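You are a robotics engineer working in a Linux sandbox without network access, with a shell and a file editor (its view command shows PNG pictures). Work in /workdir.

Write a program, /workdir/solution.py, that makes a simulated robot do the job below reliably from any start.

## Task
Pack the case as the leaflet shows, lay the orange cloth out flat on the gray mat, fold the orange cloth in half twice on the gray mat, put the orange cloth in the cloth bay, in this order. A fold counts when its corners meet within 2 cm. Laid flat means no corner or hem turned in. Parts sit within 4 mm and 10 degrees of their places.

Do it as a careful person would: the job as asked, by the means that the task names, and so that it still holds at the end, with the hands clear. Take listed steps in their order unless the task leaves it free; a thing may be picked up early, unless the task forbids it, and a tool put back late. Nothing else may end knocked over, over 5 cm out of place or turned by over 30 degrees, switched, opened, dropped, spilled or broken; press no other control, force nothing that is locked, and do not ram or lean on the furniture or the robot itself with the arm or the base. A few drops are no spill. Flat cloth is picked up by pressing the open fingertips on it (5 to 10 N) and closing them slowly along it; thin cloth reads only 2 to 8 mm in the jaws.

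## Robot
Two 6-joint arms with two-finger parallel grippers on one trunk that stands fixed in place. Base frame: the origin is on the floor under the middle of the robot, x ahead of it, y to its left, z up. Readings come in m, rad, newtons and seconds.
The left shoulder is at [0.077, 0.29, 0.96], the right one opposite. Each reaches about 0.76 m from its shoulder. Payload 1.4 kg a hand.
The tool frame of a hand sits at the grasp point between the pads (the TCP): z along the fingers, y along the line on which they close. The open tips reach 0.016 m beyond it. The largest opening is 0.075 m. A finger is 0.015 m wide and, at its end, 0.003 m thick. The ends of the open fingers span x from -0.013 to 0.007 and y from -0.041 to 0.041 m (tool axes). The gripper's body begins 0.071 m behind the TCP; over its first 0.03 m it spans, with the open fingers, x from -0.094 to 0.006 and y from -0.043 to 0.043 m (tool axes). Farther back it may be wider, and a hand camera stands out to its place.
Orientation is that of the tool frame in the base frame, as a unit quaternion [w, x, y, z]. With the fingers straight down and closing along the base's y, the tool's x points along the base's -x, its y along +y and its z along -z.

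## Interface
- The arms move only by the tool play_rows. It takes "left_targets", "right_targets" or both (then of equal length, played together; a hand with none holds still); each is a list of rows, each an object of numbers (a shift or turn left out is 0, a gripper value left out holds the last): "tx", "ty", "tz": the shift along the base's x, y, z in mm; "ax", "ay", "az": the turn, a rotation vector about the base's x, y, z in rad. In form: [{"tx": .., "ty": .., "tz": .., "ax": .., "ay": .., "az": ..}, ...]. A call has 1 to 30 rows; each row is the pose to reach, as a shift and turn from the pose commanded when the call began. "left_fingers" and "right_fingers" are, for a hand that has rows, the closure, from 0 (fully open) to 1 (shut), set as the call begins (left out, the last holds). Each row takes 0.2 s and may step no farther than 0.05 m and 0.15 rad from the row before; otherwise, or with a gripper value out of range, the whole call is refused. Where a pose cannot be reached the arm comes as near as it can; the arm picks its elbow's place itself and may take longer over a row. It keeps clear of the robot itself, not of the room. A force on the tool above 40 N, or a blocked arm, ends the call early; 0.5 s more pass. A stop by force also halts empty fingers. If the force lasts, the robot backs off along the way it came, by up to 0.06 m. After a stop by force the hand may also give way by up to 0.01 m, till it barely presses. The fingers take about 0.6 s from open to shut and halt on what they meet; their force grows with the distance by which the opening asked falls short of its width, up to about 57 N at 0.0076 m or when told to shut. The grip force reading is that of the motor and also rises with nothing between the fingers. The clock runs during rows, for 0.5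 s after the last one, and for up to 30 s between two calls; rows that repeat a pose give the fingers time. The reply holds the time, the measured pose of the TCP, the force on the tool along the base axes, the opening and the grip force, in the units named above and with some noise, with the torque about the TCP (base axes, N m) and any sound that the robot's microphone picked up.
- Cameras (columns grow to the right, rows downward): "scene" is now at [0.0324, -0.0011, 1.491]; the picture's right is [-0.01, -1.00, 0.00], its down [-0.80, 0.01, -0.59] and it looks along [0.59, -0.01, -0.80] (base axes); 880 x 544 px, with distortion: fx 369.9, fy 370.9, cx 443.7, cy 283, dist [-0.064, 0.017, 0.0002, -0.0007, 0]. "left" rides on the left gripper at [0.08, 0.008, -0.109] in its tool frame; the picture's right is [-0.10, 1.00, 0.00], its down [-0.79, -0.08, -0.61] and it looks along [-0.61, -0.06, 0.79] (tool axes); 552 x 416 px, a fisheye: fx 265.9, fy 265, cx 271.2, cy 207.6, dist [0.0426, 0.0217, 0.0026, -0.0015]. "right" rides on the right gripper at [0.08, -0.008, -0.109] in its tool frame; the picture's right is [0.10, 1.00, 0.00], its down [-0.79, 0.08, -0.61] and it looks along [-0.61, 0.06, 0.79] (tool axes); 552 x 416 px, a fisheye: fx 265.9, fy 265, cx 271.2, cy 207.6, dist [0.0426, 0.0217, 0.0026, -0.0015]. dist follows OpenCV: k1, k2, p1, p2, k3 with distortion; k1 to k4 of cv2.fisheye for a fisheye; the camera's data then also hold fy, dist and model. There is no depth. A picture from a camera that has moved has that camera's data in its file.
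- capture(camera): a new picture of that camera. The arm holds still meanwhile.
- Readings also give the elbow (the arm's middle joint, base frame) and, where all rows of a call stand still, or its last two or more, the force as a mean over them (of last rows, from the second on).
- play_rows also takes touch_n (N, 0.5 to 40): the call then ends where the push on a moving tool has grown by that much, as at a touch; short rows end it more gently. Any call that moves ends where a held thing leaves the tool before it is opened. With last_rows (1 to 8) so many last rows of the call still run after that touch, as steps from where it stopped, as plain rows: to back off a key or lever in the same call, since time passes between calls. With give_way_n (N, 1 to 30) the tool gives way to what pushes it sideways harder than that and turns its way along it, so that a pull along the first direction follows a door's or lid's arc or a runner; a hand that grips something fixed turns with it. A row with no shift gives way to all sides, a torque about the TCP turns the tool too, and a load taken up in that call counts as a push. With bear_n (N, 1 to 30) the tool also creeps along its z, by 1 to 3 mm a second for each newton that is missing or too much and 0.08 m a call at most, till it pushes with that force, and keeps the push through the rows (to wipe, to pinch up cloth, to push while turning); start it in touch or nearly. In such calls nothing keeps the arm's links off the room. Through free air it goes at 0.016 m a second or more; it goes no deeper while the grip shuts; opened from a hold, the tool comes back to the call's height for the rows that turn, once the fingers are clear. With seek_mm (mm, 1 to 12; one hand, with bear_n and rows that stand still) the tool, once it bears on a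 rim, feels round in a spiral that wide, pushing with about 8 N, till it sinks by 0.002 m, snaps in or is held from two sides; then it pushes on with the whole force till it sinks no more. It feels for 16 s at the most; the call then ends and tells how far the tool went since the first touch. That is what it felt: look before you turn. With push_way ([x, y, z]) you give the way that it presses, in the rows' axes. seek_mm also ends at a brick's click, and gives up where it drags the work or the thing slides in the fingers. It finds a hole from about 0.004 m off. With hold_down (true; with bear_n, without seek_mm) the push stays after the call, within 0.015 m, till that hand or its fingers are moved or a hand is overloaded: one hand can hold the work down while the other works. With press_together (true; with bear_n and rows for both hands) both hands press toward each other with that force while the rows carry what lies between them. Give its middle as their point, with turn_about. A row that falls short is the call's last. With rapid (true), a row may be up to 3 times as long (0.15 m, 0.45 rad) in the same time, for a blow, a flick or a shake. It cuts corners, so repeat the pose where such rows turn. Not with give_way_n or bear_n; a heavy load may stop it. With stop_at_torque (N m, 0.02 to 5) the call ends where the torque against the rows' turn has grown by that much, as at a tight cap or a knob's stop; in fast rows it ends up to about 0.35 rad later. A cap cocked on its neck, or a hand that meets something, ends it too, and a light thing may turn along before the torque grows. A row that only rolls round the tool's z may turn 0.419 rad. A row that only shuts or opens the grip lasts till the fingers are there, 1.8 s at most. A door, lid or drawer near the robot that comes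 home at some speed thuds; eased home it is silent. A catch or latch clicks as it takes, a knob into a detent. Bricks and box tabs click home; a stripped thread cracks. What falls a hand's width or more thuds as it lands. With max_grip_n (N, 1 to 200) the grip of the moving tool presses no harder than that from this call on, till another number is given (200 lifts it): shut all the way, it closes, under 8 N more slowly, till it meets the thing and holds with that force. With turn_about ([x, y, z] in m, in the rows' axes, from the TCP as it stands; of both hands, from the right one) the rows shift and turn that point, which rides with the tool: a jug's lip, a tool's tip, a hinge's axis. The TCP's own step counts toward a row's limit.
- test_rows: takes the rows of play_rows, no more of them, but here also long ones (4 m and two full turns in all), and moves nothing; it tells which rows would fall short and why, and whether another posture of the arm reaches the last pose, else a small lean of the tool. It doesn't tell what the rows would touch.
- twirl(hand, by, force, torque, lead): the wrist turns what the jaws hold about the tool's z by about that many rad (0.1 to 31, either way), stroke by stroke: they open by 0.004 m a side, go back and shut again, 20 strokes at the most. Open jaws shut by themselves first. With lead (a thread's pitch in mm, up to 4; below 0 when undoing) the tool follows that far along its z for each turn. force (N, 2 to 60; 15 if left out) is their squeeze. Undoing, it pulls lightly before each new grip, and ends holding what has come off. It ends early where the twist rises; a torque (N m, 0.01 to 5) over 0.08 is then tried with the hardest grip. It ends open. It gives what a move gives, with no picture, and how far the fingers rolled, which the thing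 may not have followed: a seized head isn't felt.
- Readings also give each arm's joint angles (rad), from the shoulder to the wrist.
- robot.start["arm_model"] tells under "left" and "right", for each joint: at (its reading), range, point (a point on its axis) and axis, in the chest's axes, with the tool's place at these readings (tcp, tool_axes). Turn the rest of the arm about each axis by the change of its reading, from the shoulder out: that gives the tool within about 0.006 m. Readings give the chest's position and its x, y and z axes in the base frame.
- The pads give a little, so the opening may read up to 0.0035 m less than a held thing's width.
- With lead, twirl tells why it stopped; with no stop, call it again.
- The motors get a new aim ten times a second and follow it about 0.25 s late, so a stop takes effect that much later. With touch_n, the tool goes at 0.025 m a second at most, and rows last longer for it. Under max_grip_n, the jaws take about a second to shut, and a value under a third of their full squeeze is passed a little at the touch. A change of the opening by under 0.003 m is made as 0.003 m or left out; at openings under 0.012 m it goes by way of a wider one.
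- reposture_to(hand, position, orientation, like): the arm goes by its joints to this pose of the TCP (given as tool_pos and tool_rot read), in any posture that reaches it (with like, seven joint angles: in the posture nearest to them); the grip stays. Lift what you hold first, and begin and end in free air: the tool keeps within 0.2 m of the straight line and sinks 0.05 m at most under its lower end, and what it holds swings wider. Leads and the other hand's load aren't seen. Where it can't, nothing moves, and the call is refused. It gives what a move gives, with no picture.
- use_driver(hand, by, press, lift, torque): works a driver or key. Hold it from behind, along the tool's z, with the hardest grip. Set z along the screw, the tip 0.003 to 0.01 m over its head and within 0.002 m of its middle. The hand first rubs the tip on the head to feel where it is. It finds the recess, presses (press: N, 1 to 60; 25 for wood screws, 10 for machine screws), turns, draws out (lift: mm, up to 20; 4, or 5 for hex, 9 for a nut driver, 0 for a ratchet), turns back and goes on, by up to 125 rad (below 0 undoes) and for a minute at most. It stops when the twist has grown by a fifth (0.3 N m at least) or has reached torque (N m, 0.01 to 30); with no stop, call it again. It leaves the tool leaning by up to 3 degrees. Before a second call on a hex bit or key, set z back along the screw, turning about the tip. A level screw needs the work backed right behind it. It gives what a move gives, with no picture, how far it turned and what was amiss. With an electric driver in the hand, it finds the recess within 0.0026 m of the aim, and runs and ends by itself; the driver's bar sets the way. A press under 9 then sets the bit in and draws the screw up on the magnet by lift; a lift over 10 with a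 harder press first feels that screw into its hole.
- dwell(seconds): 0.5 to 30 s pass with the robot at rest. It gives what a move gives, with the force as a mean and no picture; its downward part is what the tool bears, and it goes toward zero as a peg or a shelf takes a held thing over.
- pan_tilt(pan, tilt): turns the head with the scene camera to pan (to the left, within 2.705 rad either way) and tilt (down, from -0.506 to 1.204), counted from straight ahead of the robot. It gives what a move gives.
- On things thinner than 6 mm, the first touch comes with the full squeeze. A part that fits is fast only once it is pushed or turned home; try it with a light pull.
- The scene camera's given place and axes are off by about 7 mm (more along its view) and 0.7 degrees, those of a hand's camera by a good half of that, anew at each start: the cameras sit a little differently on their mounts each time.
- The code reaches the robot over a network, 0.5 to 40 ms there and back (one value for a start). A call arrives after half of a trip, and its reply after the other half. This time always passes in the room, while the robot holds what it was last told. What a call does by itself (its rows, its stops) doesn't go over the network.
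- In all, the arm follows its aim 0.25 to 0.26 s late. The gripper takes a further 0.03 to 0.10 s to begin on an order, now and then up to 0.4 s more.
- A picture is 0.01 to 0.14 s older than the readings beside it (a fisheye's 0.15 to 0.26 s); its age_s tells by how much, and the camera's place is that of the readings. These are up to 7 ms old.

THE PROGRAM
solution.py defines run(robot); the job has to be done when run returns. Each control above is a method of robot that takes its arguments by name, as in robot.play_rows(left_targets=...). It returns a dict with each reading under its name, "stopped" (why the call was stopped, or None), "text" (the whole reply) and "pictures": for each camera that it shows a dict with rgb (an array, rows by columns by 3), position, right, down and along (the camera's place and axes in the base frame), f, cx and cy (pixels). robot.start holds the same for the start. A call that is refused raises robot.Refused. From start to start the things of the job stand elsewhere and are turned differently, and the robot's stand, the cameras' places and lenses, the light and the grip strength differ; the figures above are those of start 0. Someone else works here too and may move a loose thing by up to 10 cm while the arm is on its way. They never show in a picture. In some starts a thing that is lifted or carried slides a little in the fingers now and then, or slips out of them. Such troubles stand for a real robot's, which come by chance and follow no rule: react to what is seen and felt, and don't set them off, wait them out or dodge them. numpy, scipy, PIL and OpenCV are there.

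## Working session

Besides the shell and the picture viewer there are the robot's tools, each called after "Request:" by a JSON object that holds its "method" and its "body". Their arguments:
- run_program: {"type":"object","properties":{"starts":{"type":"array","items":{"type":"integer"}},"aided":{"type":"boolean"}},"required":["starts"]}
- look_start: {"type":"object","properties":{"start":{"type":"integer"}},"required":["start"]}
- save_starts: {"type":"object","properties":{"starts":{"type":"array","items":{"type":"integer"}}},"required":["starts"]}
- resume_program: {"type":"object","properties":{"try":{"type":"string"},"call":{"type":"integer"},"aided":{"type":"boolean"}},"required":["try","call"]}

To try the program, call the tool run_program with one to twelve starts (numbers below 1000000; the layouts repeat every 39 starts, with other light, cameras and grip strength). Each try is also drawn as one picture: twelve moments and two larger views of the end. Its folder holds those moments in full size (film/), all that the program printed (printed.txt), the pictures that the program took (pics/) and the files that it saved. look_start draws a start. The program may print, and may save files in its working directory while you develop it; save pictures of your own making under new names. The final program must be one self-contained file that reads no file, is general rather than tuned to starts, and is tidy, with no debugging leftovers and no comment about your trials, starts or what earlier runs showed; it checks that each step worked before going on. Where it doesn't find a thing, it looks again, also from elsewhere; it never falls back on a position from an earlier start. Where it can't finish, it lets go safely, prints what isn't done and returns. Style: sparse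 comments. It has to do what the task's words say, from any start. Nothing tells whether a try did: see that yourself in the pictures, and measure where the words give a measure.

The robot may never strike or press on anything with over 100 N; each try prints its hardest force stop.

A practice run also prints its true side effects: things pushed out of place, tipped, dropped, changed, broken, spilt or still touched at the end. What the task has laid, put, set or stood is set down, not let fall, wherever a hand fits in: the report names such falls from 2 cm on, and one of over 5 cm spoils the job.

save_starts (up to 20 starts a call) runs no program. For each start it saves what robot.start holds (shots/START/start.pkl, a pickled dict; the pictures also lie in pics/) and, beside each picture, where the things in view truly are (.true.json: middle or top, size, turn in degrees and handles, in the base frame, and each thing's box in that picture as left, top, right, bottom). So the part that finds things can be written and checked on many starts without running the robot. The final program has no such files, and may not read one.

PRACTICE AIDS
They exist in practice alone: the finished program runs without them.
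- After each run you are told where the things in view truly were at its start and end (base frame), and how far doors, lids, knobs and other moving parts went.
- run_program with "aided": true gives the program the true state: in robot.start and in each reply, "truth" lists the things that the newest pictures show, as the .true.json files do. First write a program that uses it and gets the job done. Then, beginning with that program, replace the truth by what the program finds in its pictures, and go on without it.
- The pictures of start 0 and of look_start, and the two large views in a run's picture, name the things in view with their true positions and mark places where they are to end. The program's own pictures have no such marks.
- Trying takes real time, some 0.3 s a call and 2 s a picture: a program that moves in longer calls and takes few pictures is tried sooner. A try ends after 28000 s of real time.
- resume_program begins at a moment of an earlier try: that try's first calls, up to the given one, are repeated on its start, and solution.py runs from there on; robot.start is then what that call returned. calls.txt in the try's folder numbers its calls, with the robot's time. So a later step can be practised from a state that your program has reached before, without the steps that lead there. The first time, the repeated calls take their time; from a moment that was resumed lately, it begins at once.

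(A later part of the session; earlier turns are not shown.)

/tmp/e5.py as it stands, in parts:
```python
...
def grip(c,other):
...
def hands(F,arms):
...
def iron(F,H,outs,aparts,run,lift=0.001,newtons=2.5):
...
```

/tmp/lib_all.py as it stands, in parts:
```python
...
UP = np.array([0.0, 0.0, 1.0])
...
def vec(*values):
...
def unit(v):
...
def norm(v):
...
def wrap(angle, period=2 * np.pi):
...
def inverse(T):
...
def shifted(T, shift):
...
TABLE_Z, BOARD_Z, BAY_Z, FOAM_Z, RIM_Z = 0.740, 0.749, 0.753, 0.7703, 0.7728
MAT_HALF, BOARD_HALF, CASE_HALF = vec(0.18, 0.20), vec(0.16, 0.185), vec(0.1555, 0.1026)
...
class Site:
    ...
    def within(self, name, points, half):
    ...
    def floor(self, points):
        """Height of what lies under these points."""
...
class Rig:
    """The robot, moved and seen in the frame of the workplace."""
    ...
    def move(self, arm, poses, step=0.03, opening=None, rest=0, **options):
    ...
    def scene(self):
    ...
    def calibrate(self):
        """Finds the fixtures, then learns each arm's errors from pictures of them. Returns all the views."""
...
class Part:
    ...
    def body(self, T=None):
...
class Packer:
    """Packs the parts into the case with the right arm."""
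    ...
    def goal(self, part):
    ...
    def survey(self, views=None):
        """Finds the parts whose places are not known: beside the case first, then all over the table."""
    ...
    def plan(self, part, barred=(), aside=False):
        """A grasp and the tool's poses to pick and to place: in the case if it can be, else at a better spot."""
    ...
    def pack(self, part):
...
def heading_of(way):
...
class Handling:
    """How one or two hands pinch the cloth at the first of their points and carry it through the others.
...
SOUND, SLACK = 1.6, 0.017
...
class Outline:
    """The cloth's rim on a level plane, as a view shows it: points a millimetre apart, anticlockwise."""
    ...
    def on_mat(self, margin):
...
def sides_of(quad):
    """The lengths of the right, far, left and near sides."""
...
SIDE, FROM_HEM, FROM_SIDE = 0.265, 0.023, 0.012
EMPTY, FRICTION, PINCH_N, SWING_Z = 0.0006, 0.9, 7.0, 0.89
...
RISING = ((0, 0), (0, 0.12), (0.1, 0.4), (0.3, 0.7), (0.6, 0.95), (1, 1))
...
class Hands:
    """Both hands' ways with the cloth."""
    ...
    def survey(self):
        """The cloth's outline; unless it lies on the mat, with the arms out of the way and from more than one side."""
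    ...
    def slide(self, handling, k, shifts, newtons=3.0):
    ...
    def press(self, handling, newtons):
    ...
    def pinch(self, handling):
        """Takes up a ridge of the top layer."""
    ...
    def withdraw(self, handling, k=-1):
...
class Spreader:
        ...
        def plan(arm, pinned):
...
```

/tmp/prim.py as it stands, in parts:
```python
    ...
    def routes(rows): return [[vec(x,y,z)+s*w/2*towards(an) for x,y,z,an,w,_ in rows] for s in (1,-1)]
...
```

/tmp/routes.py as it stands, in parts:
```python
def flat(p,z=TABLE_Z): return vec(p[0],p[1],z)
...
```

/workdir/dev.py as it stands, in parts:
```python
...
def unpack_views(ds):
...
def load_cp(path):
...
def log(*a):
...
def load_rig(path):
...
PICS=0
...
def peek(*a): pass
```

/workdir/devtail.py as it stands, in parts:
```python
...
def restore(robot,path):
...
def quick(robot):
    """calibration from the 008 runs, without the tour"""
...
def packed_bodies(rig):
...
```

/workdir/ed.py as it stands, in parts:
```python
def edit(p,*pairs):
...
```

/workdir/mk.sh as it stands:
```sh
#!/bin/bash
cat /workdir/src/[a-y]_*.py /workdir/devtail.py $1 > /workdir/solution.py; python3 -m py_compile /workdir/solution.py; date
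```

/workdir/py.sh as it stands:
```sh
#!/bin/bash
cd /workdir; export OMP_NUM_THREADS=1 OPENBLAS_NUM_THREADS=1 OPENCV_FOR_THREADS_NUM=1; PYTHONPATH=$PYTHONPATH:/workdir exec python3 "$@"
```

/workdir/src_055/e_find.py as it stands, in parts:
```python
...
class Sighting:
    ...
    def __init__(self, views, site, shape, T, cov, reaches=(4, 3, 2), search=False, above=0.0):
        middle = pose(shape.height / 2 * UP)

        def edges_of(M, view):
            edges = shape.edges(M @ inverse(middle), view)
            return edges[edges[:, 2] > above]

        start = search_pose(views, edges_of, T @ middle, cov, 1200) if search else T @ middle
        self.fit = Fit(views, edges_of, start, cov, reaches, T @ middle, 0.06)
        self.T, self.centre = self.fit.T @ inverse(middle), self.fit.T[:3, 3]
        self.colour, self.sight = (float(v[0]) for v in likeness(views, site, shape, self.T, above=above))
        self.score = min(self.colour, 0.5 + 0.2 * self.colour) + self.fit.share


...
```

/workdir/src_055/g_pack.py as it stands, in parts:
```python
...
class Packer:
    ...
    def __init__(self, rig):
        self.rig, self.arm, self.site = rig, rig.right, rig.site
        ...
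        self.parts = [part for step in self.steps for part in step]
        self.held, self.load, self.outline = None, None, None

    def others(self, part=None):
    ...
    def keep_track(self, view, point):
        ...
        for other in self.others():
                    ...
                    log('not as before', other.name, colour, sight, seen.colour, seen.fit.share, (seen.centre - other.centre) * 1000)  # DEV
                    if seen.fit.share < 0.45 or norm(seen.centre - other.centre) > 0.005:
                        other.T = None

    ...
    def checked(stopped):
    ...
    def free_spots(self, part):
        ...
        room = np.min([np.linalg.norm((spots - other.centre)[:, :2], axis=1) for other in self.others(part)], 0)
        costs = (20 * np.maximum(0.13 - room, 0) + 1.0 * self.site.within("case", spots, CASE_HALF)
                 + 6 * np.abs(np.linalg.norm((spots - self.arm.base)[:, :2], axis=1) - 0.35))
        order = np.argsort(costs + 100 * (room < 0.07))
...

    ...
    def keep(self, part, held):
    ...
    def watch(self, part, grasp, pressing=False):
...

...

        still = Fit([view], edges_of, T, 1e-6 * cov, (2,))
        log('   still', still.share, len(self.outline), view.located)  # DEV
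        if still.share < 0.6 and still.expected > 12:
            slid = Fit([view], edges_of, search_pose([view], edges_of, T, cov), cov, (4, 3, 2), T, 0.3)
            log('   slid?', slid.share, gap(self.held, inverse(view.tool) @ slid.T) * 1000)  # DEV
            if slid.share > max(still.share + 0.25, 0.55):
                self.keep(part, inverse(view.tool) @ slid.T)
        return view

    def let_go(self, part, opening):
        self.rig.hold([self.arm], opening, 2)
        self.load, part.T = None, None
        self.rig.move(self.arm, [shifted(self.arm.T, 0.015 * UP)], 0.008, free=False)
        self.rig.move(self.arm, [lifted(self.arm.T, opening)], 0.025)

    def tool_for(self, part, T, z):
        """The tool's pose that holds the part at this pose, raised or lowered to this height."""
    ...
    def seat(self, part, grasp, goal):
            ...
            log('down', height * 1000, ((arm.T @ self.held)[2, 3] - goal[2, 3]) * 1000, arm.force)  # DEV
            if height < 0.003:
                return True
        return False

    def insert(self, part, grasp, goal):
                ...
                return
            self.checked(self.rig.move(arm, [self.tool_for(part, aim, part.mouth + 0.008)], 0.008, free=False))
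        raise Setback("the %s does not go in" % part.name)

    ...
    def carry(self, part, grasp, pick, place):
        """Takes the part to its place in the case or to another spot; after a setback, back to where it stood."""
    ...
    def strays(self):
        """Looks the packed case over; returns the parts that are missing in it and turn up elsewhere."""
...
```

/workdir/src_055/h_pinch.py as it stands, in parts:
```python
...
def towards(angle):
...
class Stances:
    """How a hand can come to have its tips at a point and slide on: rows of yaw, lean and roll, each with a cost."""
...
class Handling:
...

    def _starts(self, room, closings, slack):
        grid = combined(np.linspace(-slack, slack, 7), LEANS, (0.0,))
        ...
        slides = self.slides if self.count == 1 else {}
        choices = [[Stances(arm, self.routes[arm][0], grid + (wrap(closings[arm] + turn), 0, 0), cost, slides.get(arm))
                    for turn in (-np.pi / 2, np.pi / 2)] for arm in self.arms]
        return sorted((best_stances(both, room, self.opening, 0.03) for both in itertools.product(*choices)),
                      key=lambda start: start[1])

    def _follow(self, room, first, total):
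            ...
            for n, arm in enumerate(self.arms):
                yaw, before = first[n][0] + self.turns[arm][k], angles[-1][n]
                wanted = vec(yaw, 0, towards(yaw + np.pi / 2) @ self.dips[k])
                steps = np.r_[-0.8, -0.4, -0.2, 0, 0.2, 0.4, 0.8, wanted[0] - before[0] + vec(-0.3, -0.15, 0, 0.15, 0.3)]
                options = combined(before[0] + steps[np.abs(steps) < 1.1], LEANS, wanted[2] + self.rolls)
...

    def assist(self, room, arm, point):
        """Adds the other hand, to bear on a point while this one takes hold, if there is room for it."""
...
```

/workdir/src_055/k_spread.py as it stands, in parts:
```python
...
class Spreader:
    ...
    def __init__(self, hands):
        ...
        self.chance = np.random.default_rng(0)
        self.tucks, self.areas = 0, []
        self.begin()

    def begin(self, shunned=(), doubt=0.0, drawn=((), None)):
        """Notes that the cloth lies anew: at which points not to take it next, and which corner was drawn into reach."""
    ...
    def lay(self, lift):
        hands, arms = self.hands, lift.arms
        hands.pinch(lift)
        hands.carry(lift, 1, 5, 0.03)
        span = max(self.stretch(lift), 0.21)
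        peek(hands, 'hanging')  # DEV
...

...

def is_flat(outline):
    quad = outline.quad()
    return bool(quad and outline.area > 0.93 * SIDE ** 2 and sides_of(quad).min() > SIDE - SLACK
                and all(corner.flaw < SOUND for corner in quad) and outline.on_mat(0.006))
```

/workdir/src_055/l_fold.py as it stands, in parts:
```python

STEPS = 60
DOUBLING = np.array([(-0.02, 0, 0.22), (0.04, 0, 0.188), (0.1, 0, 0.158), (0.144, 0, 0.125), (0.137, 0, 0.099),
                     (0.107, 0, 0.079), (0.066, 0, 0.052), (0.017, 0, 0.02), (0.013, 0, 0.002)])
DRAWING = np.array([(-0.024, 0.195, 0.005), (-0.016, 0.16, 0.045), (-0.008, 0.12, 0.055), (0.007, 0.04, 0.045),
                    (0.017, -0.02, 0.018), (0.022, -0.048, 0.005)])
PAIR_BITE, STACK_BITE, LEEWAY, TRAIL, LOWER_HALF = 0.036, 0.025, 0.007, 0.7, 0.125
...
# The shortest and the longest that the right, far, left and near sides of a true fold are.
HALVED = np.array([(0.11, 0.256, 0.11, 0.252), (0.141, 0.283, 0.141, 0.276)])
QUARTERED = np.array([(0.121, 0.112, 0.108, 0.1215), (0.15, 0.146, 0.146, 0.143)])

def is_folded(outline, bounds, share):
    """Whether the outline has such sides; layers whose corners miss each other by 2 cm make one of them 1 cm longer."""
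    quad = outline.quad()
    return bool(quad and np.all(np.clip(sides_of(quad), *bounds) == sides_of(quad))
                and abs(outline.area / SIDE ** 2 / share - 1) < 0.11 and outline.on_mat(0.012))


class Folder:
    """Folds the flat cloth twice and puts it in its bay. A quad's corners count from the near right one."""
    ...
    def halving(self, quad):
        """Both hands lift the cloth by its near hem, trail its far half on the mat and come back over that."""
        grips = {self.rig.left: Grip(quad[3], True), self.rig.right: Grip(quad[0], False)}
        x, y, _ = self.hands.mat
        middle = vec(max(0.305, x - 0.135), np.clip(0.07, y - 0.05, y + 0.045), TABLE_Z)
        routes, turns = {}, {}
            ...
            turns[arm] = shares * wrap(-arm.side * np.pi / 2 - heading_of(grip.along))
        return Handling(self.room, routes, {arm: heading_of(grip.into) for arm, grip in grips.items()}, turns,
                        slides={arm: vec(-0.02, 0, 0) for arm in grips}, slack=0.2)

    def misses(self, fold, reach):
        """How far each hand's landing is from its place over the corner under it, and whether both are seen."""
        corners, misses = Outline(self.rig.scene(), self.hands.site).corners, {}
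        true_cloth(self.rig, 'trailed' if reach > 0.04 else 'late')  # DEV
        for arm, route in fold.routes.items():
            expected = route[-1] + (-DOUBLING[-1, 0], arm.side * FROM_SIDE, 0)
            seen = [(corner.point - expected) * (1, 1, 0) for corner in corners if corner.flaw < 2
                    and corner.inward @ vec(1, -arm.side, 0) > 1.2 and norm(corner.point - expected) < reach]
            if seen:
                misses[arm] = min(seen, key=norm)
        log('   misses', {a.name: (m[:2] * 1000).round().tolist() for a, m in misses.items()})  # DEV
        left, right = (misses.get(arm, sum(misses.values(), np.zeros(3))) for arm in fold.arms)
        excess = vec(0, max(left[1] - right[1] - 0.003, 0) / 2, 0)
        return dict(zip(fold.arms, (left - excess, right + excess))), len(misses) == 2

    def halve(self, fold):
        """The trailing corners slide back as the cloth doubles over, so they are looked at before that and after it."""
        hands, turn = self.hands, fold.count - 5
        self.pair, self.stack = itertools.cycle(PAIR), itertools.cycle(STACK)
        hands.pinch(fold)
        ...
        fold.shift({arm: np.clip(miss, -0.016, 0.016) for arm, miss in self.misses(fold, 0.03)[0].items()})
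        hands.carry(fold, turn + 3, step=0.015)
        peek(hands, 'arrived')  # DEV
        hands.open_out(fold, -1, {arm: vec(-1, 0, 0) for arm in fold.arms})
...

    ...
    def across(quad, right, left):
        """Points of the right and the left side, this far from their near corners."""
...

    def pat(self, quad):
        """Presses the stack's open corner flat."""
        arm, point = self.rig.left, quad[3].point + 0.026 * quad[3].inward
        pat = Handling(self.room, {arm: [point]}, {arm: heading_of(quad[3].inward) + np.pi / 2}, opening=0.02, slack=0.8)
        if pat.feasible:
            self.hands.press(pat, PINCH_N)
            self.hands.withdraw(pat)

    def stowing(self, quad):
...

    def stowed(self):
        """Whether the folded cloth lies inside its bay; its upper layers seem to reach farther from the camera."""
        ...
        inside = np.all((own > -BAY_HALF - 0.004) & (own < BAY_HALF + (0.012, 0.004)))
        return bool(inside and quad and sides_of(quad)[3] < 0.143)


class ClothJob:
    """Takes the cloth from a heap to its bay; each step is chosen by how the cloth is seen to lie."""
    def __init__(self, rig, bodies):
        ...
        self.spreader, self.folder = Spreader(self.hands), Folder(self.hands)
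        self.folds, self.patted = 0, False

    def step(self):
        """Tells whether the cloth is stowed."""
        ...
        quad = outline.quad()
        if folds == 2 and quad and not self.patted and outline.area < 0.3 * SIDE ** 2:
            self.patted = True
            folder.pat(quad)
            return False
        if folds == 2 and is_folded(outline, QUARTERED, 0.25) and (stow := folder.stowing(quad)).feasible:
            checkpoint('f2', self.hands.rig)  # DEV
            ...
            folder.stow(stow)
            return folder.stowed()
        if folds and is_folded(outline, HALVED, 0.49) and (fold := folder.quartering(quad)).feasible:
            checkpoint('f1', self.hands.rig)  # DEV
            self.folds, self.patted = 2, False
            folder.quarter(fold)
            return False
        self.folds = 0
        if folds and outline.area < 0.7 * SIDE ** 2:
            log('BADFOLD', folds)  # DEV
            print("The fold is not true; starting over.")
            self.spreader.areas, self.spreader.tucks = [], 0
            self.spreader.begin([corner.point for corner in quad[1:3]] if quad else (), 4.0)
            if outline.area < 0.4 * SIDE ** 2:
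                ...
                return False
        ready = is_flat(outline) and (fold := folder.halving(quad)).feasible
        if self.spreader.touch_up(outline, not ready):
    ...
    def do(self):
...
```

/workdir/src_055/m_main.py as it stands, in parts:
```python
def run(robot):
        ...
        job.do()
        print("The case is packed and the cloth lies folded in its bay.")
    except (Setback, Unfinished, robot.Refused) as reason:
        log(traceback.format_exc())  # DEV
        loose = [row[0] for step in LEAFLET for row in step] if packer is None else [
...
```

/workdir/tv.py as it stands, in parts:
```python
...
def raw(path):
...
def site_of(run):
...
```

```bash
cd /workdir && cat > e_tmp.py <<'E'
from ed import *
edit('g_pack.py',
("        self.held, self.load, self.outline = None, None, None\n","        self.held, self.load, self.outline, self.sureness = None, None, None, 0.0\n"),
("""        log('   still', still.share, len(self.outline), view.located)  # DEV
""","""        log('   still', still.share, len(self.outline), view.located)  # DEV
        self.sureness = still.share if still.expected > 12 else 1.0
"""),
("""                self.keep(part, inverse(view.tool) @ slid.T)
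        return view
""","""                self.keep(part, inverse(view.tool) @ slid.T)
                self.sureness = slid.share
        return view

    def askew(self, part):
        \"\"\"Whether the block may have pivoted in the fingers, as it does where one end meets the slot's rim.\"\"\"
        return isinstance(part.shape, Block) and (self.sureness < 0.45 or (self.arm.T @ self.held)[2, 2] < np.cos(0.09))
"""),
("""            if height < 0.003:
                return True
""","""            if height < 0.003:
                return not self.askew(part)
"""),
("""            self.checked(self.rig.move(arm, [self.tool_for(part, aim, part.mouth + 0.008)], 0.008, free=False))
        raise""","""            if self.askew(part):
                self.checked(self.rig.move(arm, [shifted(arm.T, 0.03 * UP)], 0.008, free=False))
                break
            self.checked(self.rig.move(arm, [self.tool_for(part, aim, part.mouth + 0.008)], 0.008, free=False))
        raise"""),
("""        costs = (20 * np.maximum(0.13 - room, 0) + 1.0 * self.site.within("case", spots, CASE_HALF)
""","""        in_case = self.site.within("case", spots, CASE_HALF) * (6.0 if isinstance(part.shape, Block) else 1.0)
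        costs = (20 * np.maximum(0.13 - room, 0) + in_case
"""),
("if seen.fit.share < 0.45 or norm(","if max(seen.fit.share, seen.score - 0.1) < 0.45 or norm("),
)
edit('e_find.py',
("""        self.score = min(""","""        if isinstance(shape, Block) and site.floor(self.centre) == BAY_Z:  # It mirrors as gray as the bay is.
            self.colour = max(self.colour, 0.25)
        self.score = min("""))
edit('l_fold.py',
("""(0.017, 0, 0.02), (0.013, 0, 0.002)])
""","""(0.017, 0, 0.02), (0.013, 0, 0.004), (0.013, 0, 0.002)])
LEADING = (0, 0, 0, 0, 0, 0.2, 0.45, 0.45, 0.45, 0)
"""),
("HALVED = np.array([(0.11, 0.256, 0.11, 0.252),","HALVED = np.array([(0.11, 0.246, 0.11, 0.246),"),
('''def is_folded(outline, bounds, share):
    """Whether the outline has such sides; layers whose corners miss each other by 2 cm make one of them 1 cm longer."""
    quad = outline.quad()
    return bool(quad and np.all(np.clip(sides_of(quad), *bounds) == sides_of(quad))
                and abs(outline.area / SIDE ** 2 / share - 1) < 0.11 and outline.on_mat(0.012))
''','''def is_folded(outline, bounds, share, leeway):
    """Whether the outline has such sides; layers whose corners miss each other by 2 cm make one of them 1 cm longer."""
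    quad = outline.quad()
    return bool(quad and np.abs(np.clip(sides_of(quad), *bounds) - sides_of(quad)).max() <= leeway
                and abs(outline.area / SIDE ** 2 / share - 1) < 0.11 + 8 * leeway and outline.on_mat(0.012))
'''),
('''        """Both hands lift the cloth by its near hem, trail its far half on the mat and come back over that."""
''','''        """Both hands lift the cloth by its near hem, trail its far half on the mat and come back over that.

        The fingertips lead as they land, so that the hem does not roll under."""
'''),
("""        return Handling(self.room, routes, {arm: heading_of(grip.into) for arm, grip in grips.items()}, turns,
                        slides={arm: vec(-0.02, 0, 0) for arm in grips}, slack=0.2)
""","""        dips = np.outer(np.r_[np.zeros(len(RISING)), LEADING], (1, 0, 0))
        return Handling(self.room, routes, {arm: heading_of(grip.into) for arm, grip in grips.items()}, turns,
                        slides={arm: vec(-0.02, 0, 0) for arm in grips}, slack=0.2, dips=dips)
"""),
('''over the corner under it, and whether both are seen."""
        corners, misses = Outline(self.rig.scene(), self.hands.site).corners, {}
''','''over the corner under it, and whether that hem lies flat."""
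        outline, misses, ends = Outline(self.rig.scene(), self.hands.site), {}, []
'''),
("""            seen = [(corner.point - expected) * (1, 1, 0) for corner in corners if corner.flaw < 2
                    and corner.inward @ vec(1, -arm.side, 0) > 1.2 and norm(corner.point - expected) < reach]
            if seen:
                misses[arm] = min(seen, key=norm)
""","""            seen = [corner for corner in outline.corners if corner.flaw < 2
                    and corner.inward @ vec(1, -arm.side, 0) > 1.2 and norm(corner.point - expected) < reach]
            if seen:
                ends.append(min(seen, key=lambda corner: norm(corner.point - expected)))
                misses[arm] = (ends[-1].point - expected) * (1, 1, 0)
"""),
("""        return dict(zip(fold.arms, (left - excess, right + excess))), len(misses) == 2
""","""        flat = len(ends) == 2 and outline.strays(*ends) + 0.25 * abs(left[0] - right[0]) < 0.013
        return dict(zip(fold.arms, (left - excess, right + excess))), flat
"""),
("fold.count - 5\n","fold.count - 6\n"),
("""        hands.carry(fold, turn + 3, step=0.015)
""","""        log('   rolls', [fold.angles[a][-5:].round(2).tolist() for a in fold.arms])  # DEV
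        if PICS: hands.carry(fold, turn + 3, turn + 4, 0.015); peek(hands, 'landing'); turn += 2  # DEV
        hands.carry(fold, turn + 3, step=0.015)
"""),
("""        self.folds, self.patted = 0, False

""","""        self.folds, self.patted, self.restarts, self.doubtful = 0, False, 0, False

    def folded(self, outline, bounds, share):
        \"\"\"Each new start sets more creases, which blur the outline and make it less likely that another does better.\"\"\"
        self.doubtful |= self.restarts > 1 and not is_folded(outline, bounds, share, LEEWAY)
        return is_folded(outline, bounds, share, (0, 1, 3)[min(self.restarts, 2)] * LEEWAY)

"""),
("if folds == 2 and is_folded(outline, QUARTERED, 0.25)","if folds == 2 and self.folded(outline, QUARTERED, 0.25)"),
("if folds and is_folded(outline, HALVED, 0.49)","if folds and self.folded(outline, HALVED, 0.49)"),
("""        self.folds = 0
        if folds and""","""        self.folds, self.doubtful = 0, False
        if folds and"""),
("""            self.spreader.areas, self.spreader.tucks = [], 0
""","""            self.restarts += 1
            self.spreader.areas, self.spreader.tucks = [], 0
"""),
("        ready = is_flat(outline) and","        wear = np.clip((self.spreader.lays + 3 * self.restarts - 3) / 4, 0, 1)\n        ready = is_flat(outline, wear) and"),
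)
edit('k_spread.py',
("self.tucks, self.areas = 0, []\n        self.begin()","self.tucks, self.lays, self.areas = 0, 0, []\n        self.begin()"),
("""        hands.pinch(lift)
""","""        hands.pinch(lift)
        self.lays += 1
"""),
('''def is_flat(outline):
    quad = outline.quad()
    return bool(quad and outline.area > 0.93 * SIDE ** 2 and sides_of(quad).min() > SIDE - SLACK
                and all(corner.flaw < SOUND for corner in quad) and outline.on_mat(0.006))''',
'''def is_flat(outline, wear):
    """Whether the cloth lies open on the mat; with wear, from 0 to 1, its set creases take up some of its size."""
    quad = outline.quad()
    return bool(quad and outline.area > (0.93 - 0.05 * wear) * SIDE ** 2 and outline.on_mat(0.006)
                and sides_of(quad).min() > SIDE - SLACK - 0.007 * wear
                and all(corner.flaw < SOUND + 0.5 * wear for corner in quad))'''))
edit('m_main.py',
("""        print("The case is packed and the cloth lies folded in its bay.")
""","""        print("The case is packed and the cloth lies folded in its bay."
              + " Its corners may miss each other by more than 2 cm." * job.doubtful)
"""))
E
python3 e_tmp.py && cat > /tmp/t69.py <<'E'
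from tv import *
for run,lo in (('055_start69',330),('055_start75',330),('055_start74',330),('055_start71',900)):
    site,sv=site_of(run); out=[]
    for f in sorted(glob.glob('runs/%s/pics/*_scene.png'%run),key=lambda f:int(os.path.basename(f).split('_')[0])):
        n=int(os.path.basename(f).split('_')[0])
        if n<lo: continue
        o=Outline(raw(f),site); q=o.quad()
        if run.endswith('71') and n==986:
            l,r=q[3],q[0]; print('strays',o.strays(l,r),(l.point-r.point))
        if o.area>0.8*SIDE**2 and q: out.append('%d:%.2f/%d/%.1f%s'%(n,o.area/SIDE**2,sides_of(q).min()*1000,max(c.flaw for c in q),'*'*is_flat(o,0)+'+'*is_flat(o,1)))
    print(run,' '.join(out))
E
./py.sh /tmp/t69.py
```

```text
055_start69 336:0.92/229/1.6 347:0.93/228/1.6 358:0.89/217/3.2 369:0.92/226/2.3 380:0.94/234/2.4 391:0.94/236/0.7 402:0.96/245/0.6+ 413:0.96/247/1.3+ 424:0.96/247/1.4+ 470:1.00/256/0.8*+ 481:1.03/262/0.7*+ 492:0.85/213/1.7 759:0.87/209/4.5 770:0.92/224/1.8 814:0.83/205/2.0 826:0.86/206/1.9 859:0.83/206/2.6 903:0.91/219/1.7 914:0.91/213/1.8 936:0.91/209/1.9 947:0.91/207/2.1 958:0.87/202/2.0 1068:0.81/198/3.1 1079:0.89/218/2.9 1102:0.87/235/2.0 1113:0.88/241/2.2 1124:0.95/243/1.8+ 1135:0.96/249/1.4*+ 1146:0.97/252/1.6*+ 1157:0.97/250/1.3*+ 1168:0.97/251/1.1*+ 1212:0.88/230/3.3
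055_start75 540:0.85/233/0.7 551:0.95/254/0.7*+ 562:0.86/215/2.9 686:0.89/236/1.9 697:0.92/248/0.8+ 708:0.94/248/0.7*+ 719:0.94/254/0.7*+ 730:0.81/195/2.7 853:0.80/207/2.4 875:0.80/215/2.3 908:0.84/228/0.8 919:0.86/231/0.9 930:0.86/229/1.0 941:0.86/233/0.9 952:0.87/234/1.0 1007:0.81/198/4.0 1018:0.80/198/4.2 1040:0.86/212/2.8 1051:0.84/215/2.1 1062:0.85/217/2.7 1073:0.84/219/2.5 1084:0.87/225/2.2 1095:0.89/237/2.2 1106:0.89/236/2.5 1150:0.81/216/2.0 1172:0.82/219/2.3 1193:0.89/229/3.6 1204:0.90/240/2.7 1226:0.90/242/4.2 1237:0.88/240/3.2 1248:0.84/233/2.3 1292:0.89/230/2.1 1303:0.85/230/2.0 1314:0.92/245/2.5 1325:0.92/247/2.0+ 1336:0.92/247/2.1 1347:0.91/250/2.1
055_start74 361:0.88/240/3.4 384:0.82/205/2.2 502:0.85/223/2.2 513:0.94/241/2.6 524:0.96/249/1.6*+ 535:0.96/251/1.0*+ 546:0.95/252/1.3*+ 557:0.87/216/1.7 611:0.84/220/2.2 622:0.84/230/1.2 633:0.85/230/1.2 644:0.87/230/0.9 655:0.93/246/0.9+ 666:0.94/247/1.4+ 677:0.94/250/1.0*+ 688:0.94/255/1.1*+ 699:0.84/206/1.7 731:0.90/225/3.0 797:0.91/240/1.1 808:0.92/243/1.0+ 819:0.93/251/0.9*+ 830:0.92/245/0.8+ 874:0.88/229/2.7 885:0.91/244/1.1 896:0.93/248/0.6+ 907:0.96/257/0.7*+ 918:0.86/212/2.4
strays 0.012902046588143872 [-0.0194  0.2655  0.    ]
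055_start71 931:0.93/237/0.9 942:0.93/244/0.9+ 953:0.93/243/0.9+ 964:0.98/256/0.9*+ 975:0.99/260/1.0*+ 986:0.84/200/1.4
```

```bash
cd /workdir && python3 tsheet.py v/a.png 6 310 0.16 055_start69:481-545 055_start75:551-600 055_start75:719-775
```

```text
(no output)
```

View /workdir/v/a.png

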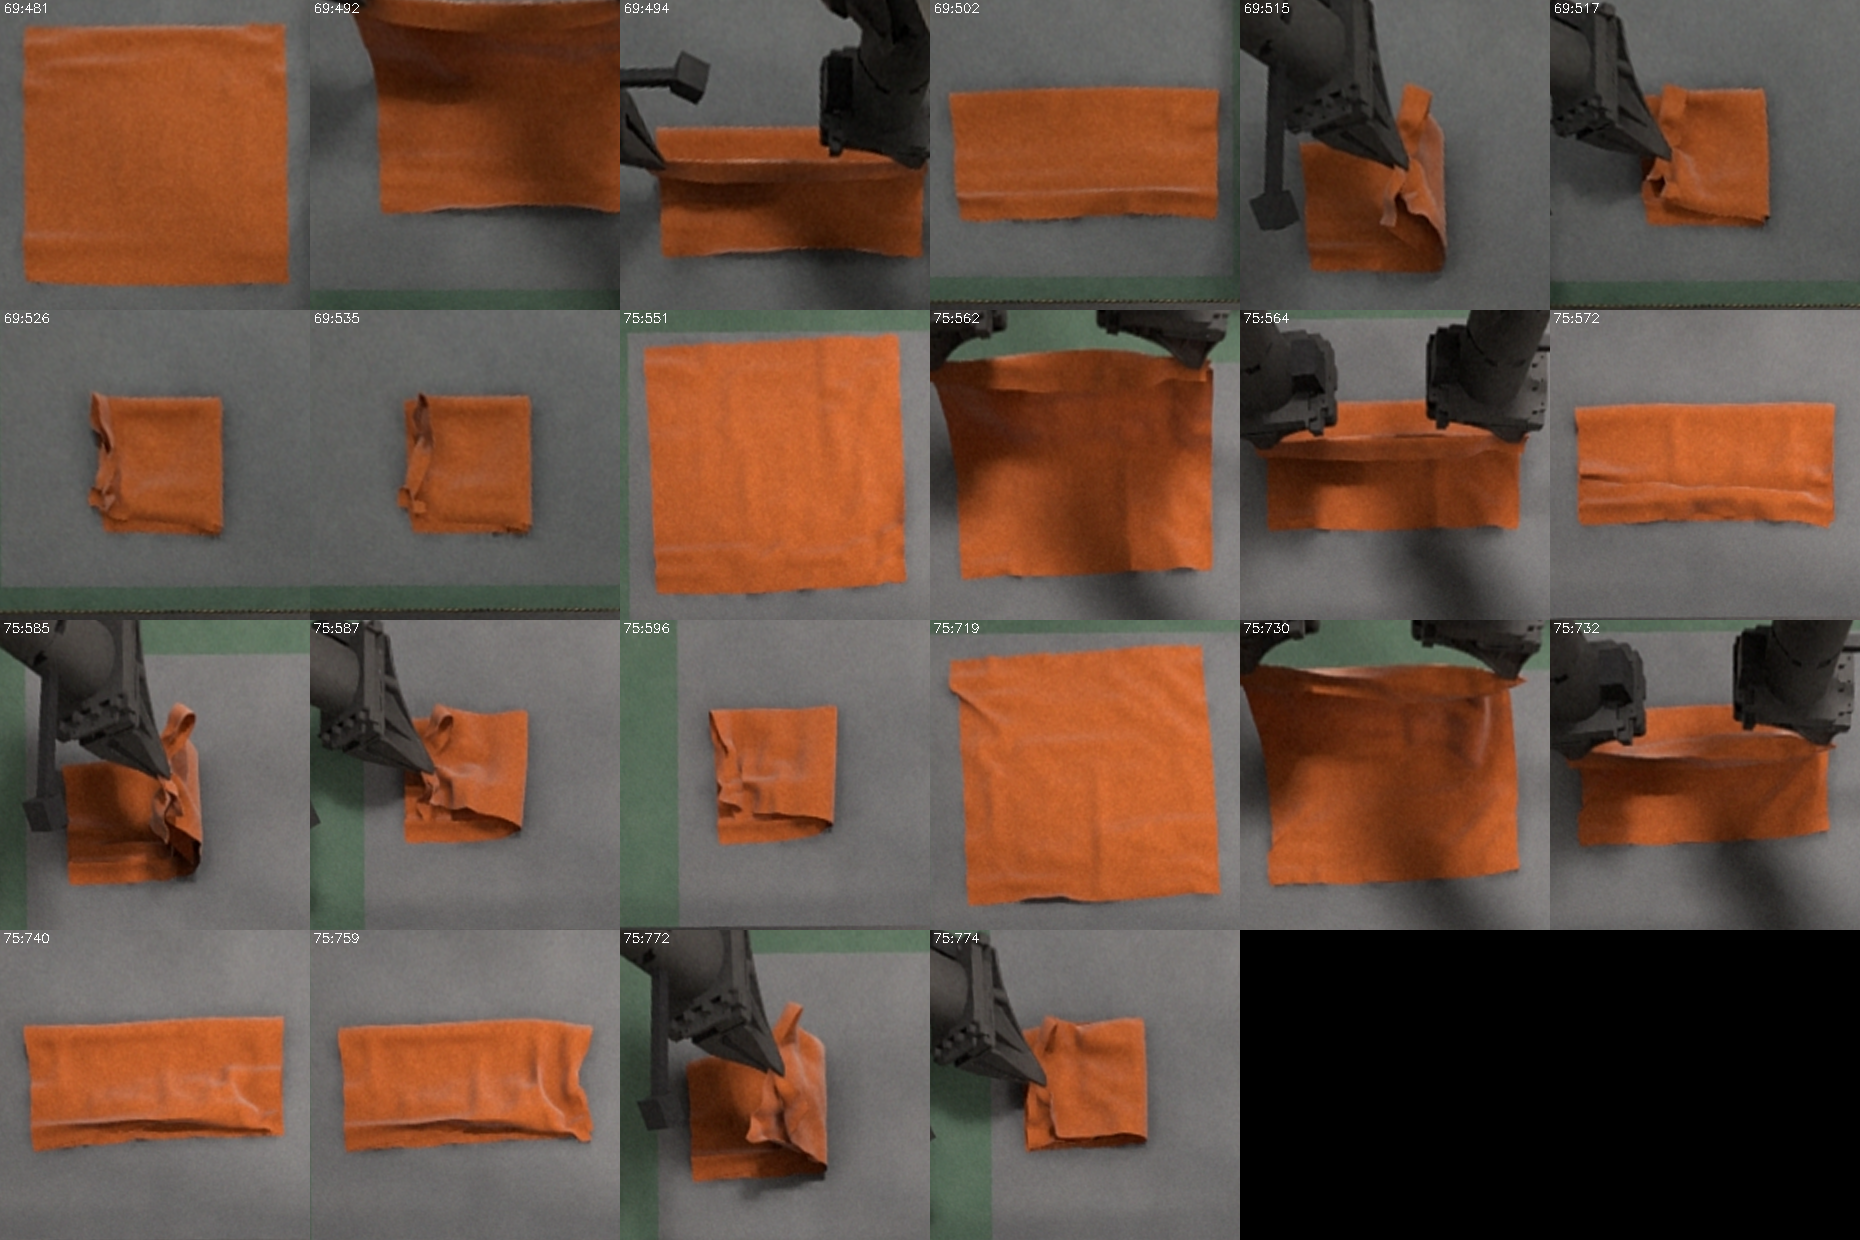

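```bash
cd /workdir && cat > e_tmp.py <<'E'
from ed import *
edit('h_pinch.py',
("""        choices = [[Stances(arm, self.routes[arm][0], grid + (wrap(closings[arm] + turn), 0, 0), cost, slides.get(arm))
                    for turn in (-np.pi / 2, np.pi / 2)] for arm in self.arms]
""","""        choices = [[Stances(arm, self.routes[arm][0], grid + self._wanted(wrap(closings[arm] + turn), 0), cost,
                            slides.get(arm)) for turn in (-np.pi / 2, np.pi / 2)] for arm in self.arms]
"""),
("""    def _starts(self""","""    def _wanted(self, yaw, k):
        return vec(yaw, 0, towards(yaw + np.pi / 2) @ self.dips[k])

    def _starts(self"""),
("""                yaw, before = first[n][0] + self.turns[arm][k], angles[-1][n]
                wanted = vec(yaw, 0, towards(yaw + np.pi / 2) @ self.dips[k])
""","""                wanted, before = self._wanted(first[n][0] + self.turns[arm][k], k), angles[-1][n]
"""))
edit('l_fold.py',
('''    def pat(self, quad):
        """Presses the stack's open corner flat."""
        arm, point = self.rig.left, quad[3].point + 0.026 * quad[3].inward
        pat = Handling(self.room, {arm: [point]}, {arm: heading_of(quad[3].inward) + np.pi / 2}, opening=0.02, slack=0.8)
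        if pat.feasible:
            self.hands.press(pat, PINCH_N)
            self.hands.withdraw(pat)
''','''    def iron(self, quad):
        """The left hand strokes the stack's open corner flat while the right one pins the crease; or it just presses."""
        hands, (left, right) = self.hands, self.hands.arms
        crease, side = self.across(quad, 0.021, 0.021)
        way = unit(side - crease)
        stroke = Handling(self.room, {left: [side - 0.058 * way]}, {left: heading_of(way)}, slides={left: 0.058 * way},
                          opening=0.0, dips=[0.5 * way])
        if stroke.feasible:
            stroke.assist(self.room, right, crease + 0.016 * way)
        log('iron', stroke.cost, len(stroke.helpers))  # DEV
        if stroke.helpers:
            hands.press(stroke, 2.5)
            hands.slide(stroke, 0, stroke.slides | {right: 0.0}, 2.5)
            peek(hands, 'ironed')  # DEV
        else:
            stroke = Handling(self.room, {left: [side - 0.02 * way]}, {left: heading_of(way)}, opening=0.02, slack=1.2)
            hands.press(stroke, PINCH_N)
        hands.withdraw(stroke)
'''),
("""        self.doubtful |= self.restarts > 1 and not is_folded(outline, bounds, share, LEEWAY)
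        return is_folded(outline, bounds, share, (0, 1, 3)[min(self.restarts, 2)] * LEEWAY)
""","""        fair = is_folded(outline, bounds, share, min(self.restarts, 1) * BLUR)
        rough = not fair and self.restarts > 1 and is_folded(outline, bounds, share, 3 * BLUR)
        self.doubtful |= rough
        return fair or rough
"""),
("STEPS = 60\n","STEPS, BLUR = 60, 0.007\n"),
("self.folds, self.patted, self.restarts","self.folds, self.ironed, self.restarts"),
("not self.patted and","not self.ironed and"),
("""            self.patted = True
            folder.pat(quad)""","""            self.ironed = True
            folder.iron(quad)"""),
("self.folds, self.patted = 2, False","self.folds, self.ironed = 2, False"),
("return folder.stowed()","return folder.stowed(self.restarts * BLUR)"),
("def stowed(self):","def stowed(self, leeway):"),
("sides_of(quad)[3] < 0.143)","sides_of(quad)[3] < 0.143 + leeway)"),
)
E
python3 e_tmp.py && cat > /tmp/x.py <<'E'
PICS=('landing','arrived','shut')
LIMIT=430
def experiment(robot):
    if START in (65,72):
        rig=Rig(robot); views=rig.calibrate(); P=Packer(rig); P.survey([v for v in views if getattr(v,'located',True)])
        for part in P.parts[:3]: P.pack(part)
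        log('DONE'); return
    rig=quick(robot); ClothJob(rig,packed_bodies(rig)).do(); log('DONE')
E
cat > /tmp/plan.py <<'E'
from dev import *
import pickle,glob,re,time
class R:  # stub
    pass
for f in sorted(glob.glob('/workdir/runs/054_start*/cp_flat.pkl'))[:12]:
    d=f[:-11]; V=pickle.load(open(d+'views.pkl','rb')); out=d[14:]
    for name in ('flat','f2'):
        if not os.path.exists(d+'cp_%s.pkl'%name): continue
        rig,_=load_cp(d+'cp_%s.pkl'%name); n=pickle.load(open(d+'cp_%s.pkl'%name,'rb'))[0]
        k=max(k for k in V if k!='site' and k<=n and V[k]['width']>800); q=Outline(unpack_views([V[k]])[0],rig.site).quad()
        H=Hands(rig,packed_bodies(rig)); F=Folder(H)
        if name=='flat':
            h=F.halving(q); out+=' cost %.1f '%h.cost+(str([h.angles[a][-4:,2].round(2).tolist() for a in h.arms]) if h.feasible else '')
        else:
            got=[]; H.press=lambda s,n:got.append(s); H.slide=lambda *a:0; H.withdraw=lambda *a:0; F.iron(q); s=got[0]
            out+=' iron %.1f %s'%(s.cost,[s.angles[a][0].round(2).tolist() for a in s.arms] if s.feasible else '')
    print(out)
E
grep -n "def load_cp" -A8 dev.py; ./py.sh /tmp/plan.py 2>&1 | tail -14 | cut -c1-220
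```

```text
13:def load_cp(path):
14-    n,d=pickle.load(open(path,'rb'))
15-    site=Site.__new__(Site); site.__dict__.update(d['site'])
16-    return site,unpack_views(d['extra'].get('views',[])),d
17-def tile(ims,cols,out):
18-    h=max(i.shape[0] for i in ims); w=max(i.shape[1] for i in ims)
19-    ims=[cv2.copyMakeBorder(i,0,h-i.shape[0],0,w-i.shape[1],0) for i in ims]
20-    while len(ims)%cols: ims.append(ims[0]*0)
21-    cv2.imwrite(out,np.vstack([np.hstack(ims[i:i+cols]) for i in range(0,len(ims),cols)])[...,::-1])
Traceback (most recent call last):
  File "/tmp/plan.py", line 9, in <module>
    rig,_=load_cp(d+'cp_%s.pkl'%name); n=pickle.load(open(d+'cp_%s.pkl'%name,'rb'))[0]
    ^^^^^
ValueError: too many values to unpack (expected 2)
```

```bash
cd /workdir && python3 - <<'E'
s=open('/tmp/plan.py').read()
s=s.replace("rig,_=load_cp(d+'cp_%s.pkl'%name);","r=R(); r.start=None; r.Refused=Exception; rig,_=restore(r,d+'cp_%s.pkl'%name);")
open('/tmp/plan.py','w').write(s)
E
./py.sh /tmp/plan.py 2>&1 | tail -14 | cut -c1-220
```

```text
Traceback (most recent call last):
  File "/tmp/plan.py", line 9, in <module>
    r=R(); r.start=None; r.Refused=Exception; rig,_=restore(r,d+'cp_%s.pkl'%name); n=pickle.load(open(d+'cp_%s.pkl'%name,'rb'))[0]
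                                                    ^^^^^^^
NameError: name 'restore' is not defined
```

```bash
cd /workdir && sed -n 1,12p dev.py; sed -n 21,60p dev.py; grep -n "class Rig" -A16 src/c_arm.py
```

```text
import sys,glob,pickle,time,os
src=''.join(open(f).read() for f in sorted(glob.glob('/workdir/src/[a-y]_*.py')))
open('/tmp/lib_all.py','w').write(src)
exec(compile(src,'/tmp/lib_all.py','exec'))
np.set_printoptions(precision=4,suppress=True,linewidth=200)
from truth import truth
def unpack_views(ds):
    out=[]
    for d in ds:
        v=View.__new__(View); v.__dict__.update(d); v._tones={}; v.shades=None; out.append(v)
        if isinstance(v.rgb,bytes): v.rgb=cv2.imdecode(np.frombuffer(v.rgb,np.uint8),1); v.blind=np.unpackbits(v.blind)[:v.height*v.width].reshape(v.height,v.width)>0
    return out
    cv2.imwrite(out,np.vstack([np.hstack(ims[i:i+cols]) for i in range(0,len(ims),cols)])[...,::-1])
TRUE_NAMES={'head cleaner bottle':'cleaner bottle'}
def true_parts(s,site,T=None):
    T=T or truth(s%39); C=site.poses['case']; off=-vec(*[t for t in truth(s%39) if t['name']=='tape care case'][0]['centre'][:2],0)
    out={}
    for t in T:
        n=TRUE_NAMES.get(t['name'],t['name'])
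        if n=='leader roll': n='red leader roll' if 'red leader roll' not in out else 'green leader roll'
        if n in SHAPES and n not in out: out[n]=(apply(C,t['centre']+off),np.radians(t['yaw'])+rotvec(C[:3,:3])[2],t['tilt'])
    return out
STARTS=(0,1,4,7,8,11,14,19,25,32,33,35)
def log(*a):
    if os.environ.get('L'): print(*a)
class FakeRobot:
    Refused=RuntimeError
    def __init__(s,start): s.start=start
def load_rig(path):
    site,views,d=load_cp(path); rig=Rig(FakeRobot(d['start'])); rig.site=site; rig.scene_fix=d['fix']
    for k,a in rig.arms.items(): a.__dict__.update(d['arms'][k])
    return rig,views,d
PICS=0
def true_cloth(*a): pass
HOOK=None
def peek(*a): pass
177:class Rig:
178-    """The robot, moved and seen in the frame of the workplace."""
179-
180-    ROW_KEYS = ("tx", "ty", "tz", "ax", "ay", "az")
181-
182-    def __init__(self, robot):
183-        self.robot = robot
184-        self.arms = {name: Arm(name, robot.start) for name in HANDS}
185-        self.left, self.right = self.arms["left"], self.arms["right"]
186-        self.site, self.reply, self.scene_fix = None, robot.start, np.eye(4)
187-
188-    def _take(self, reply):
189-        self.reply = reply
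190-        for arm in self.arms.values():
191-            arm.take(reply)
192-        return reply
193-
```

```bash
cd /workdir && python3 - <<'E'
s=open('/tmp/plan.py').read()
s=s.replace("r=R(); r.start=None; r.Refused=Exception; rig,_=restore(r,d+'cp_%s.pkl'%name);","rig=load_rig(d+'cp_%s.pkl'%name)[0];").replace("packed_bodies(rig)","[p.body(P.goal(p))[::3] for P in [Packer(rig)] for p in P.parts]")
open('/tmp/plan.py','w').write(s)
E
./py.sh /tmp/plan.py 2>&1 | tail -14 | cut -c1-220
```

```text
054_start52/ cost 0.7 [[0.45, 0.45, 0.45, 0.0], [-0.2, -0.45, -0.45, 0.0]] iron 0.0 [[0.03, 0.0, 0.5], [-0.6, -0.15, -0.45]]
054_start53/ cost 0.7 [[0.45, 0.45, 0.45, 0.0], [-0.2, -0.45, -0.45, 0.0]] iron 0.0 [[0.06, -0.15, 0.5], [-0.6, -0.15, -0.45]]
054_start54/ cost 0.7 [[-0.45, -0.45, -0.45, 0.0], [-0.2, -0.45, -0.45, 0.0]] iron 0.1 [[0.13, -0.3, 0.5], [-0.6, -0.15, -0.45]]
054_start55/ cost 0.7 [[0.45, 0.45, 0.45, 0.0], [-0.2, -0.45, -0.45, 0.0]] iron 0.1 [[0.14, -0.3, 0.5], [-0.6, -0.3, -0.6]]
054_start56/ cost 0.7 [[0.2, 0.45, 0.45, 0.0], [-0.2, -0.45, -0.45, 0.0]] iron 0.0 [[0.11, -0.15, 0.5], [-0.6, -0.15, -0.45]]
054_start57/ cost 0.7 [[0.45, 0.45, 0.45, 0.0], [-0.2, -0.45, -0.45, 0.0]] iron 0.0 [[0.01, 0.0, 0.5], [-0.6, -0.15, -0.6]]
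054_start58/ cost 0.7 [[-0.45, -0.45, -0.45, 0.0], [-0.2, -0.45, -0.45, 0.0]] iron 0.0 [[0.16, 0.0, 0.5], [-0.6, -0.3, -0.6]]
054_start59/ cost 0.7 [[0.2, 0.45, 0.45, 0.0], [-0.2, -0.45, -0.45, 0.0]] iron 0.0 [[-0.05, 0.0, 0.5], [-0.6, -0.3, -0.6]]
054_start60/ cost 0.7 [[0.45, 0.45, 0.45, 0.0], [-0.2, -0.45, -0.45, 0.0]] iron 0.0 [[-0.06, 0.0, 0.5], [-0.6, -0.15, -0.6]]
054_start61/ cost 0.8 [[0.45, 0.45, 0.45, 0.0], [-0.2, -0.45, -0.45, 0.0]] iron 0.0 [[0.04, 0.0, 0.5], [-0.6, -0.15, -0.45]]
054_start62/ cost 0.7 [[-0.45, -0.45, -0.45, 0.0], [-0.2, -0.45, -0.45, 0.0]] iron 0.0 [[0.08, 0.0, 0.5], [-0.6, -0.15, -0.6]]
```

```bash
cd /workdir && cat /tmp/x.py && ./mk.sh /tmp/x.py && wc -l solution.py && python3 -c "import ast;ast.parse(open('solution.py').read())"
```

```text
PICS=('landing','arrived','shut')
LIMIT=430
def experiment(robot):
    if START in (65,72):
        rig=Rig(robot); views=rig.calibrate(); P=Packer(rig); P.survey([v for v in views if getattr(v,'located',True)])
        for part in P.parts[:3]: P.pack(part)
        log('DONE'); return
    rig=quick(robot); ClothJob(rig,packed_bodies(rig)).do(); log('DONE')
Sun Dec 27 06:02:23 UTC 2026
3117 solution.py
```

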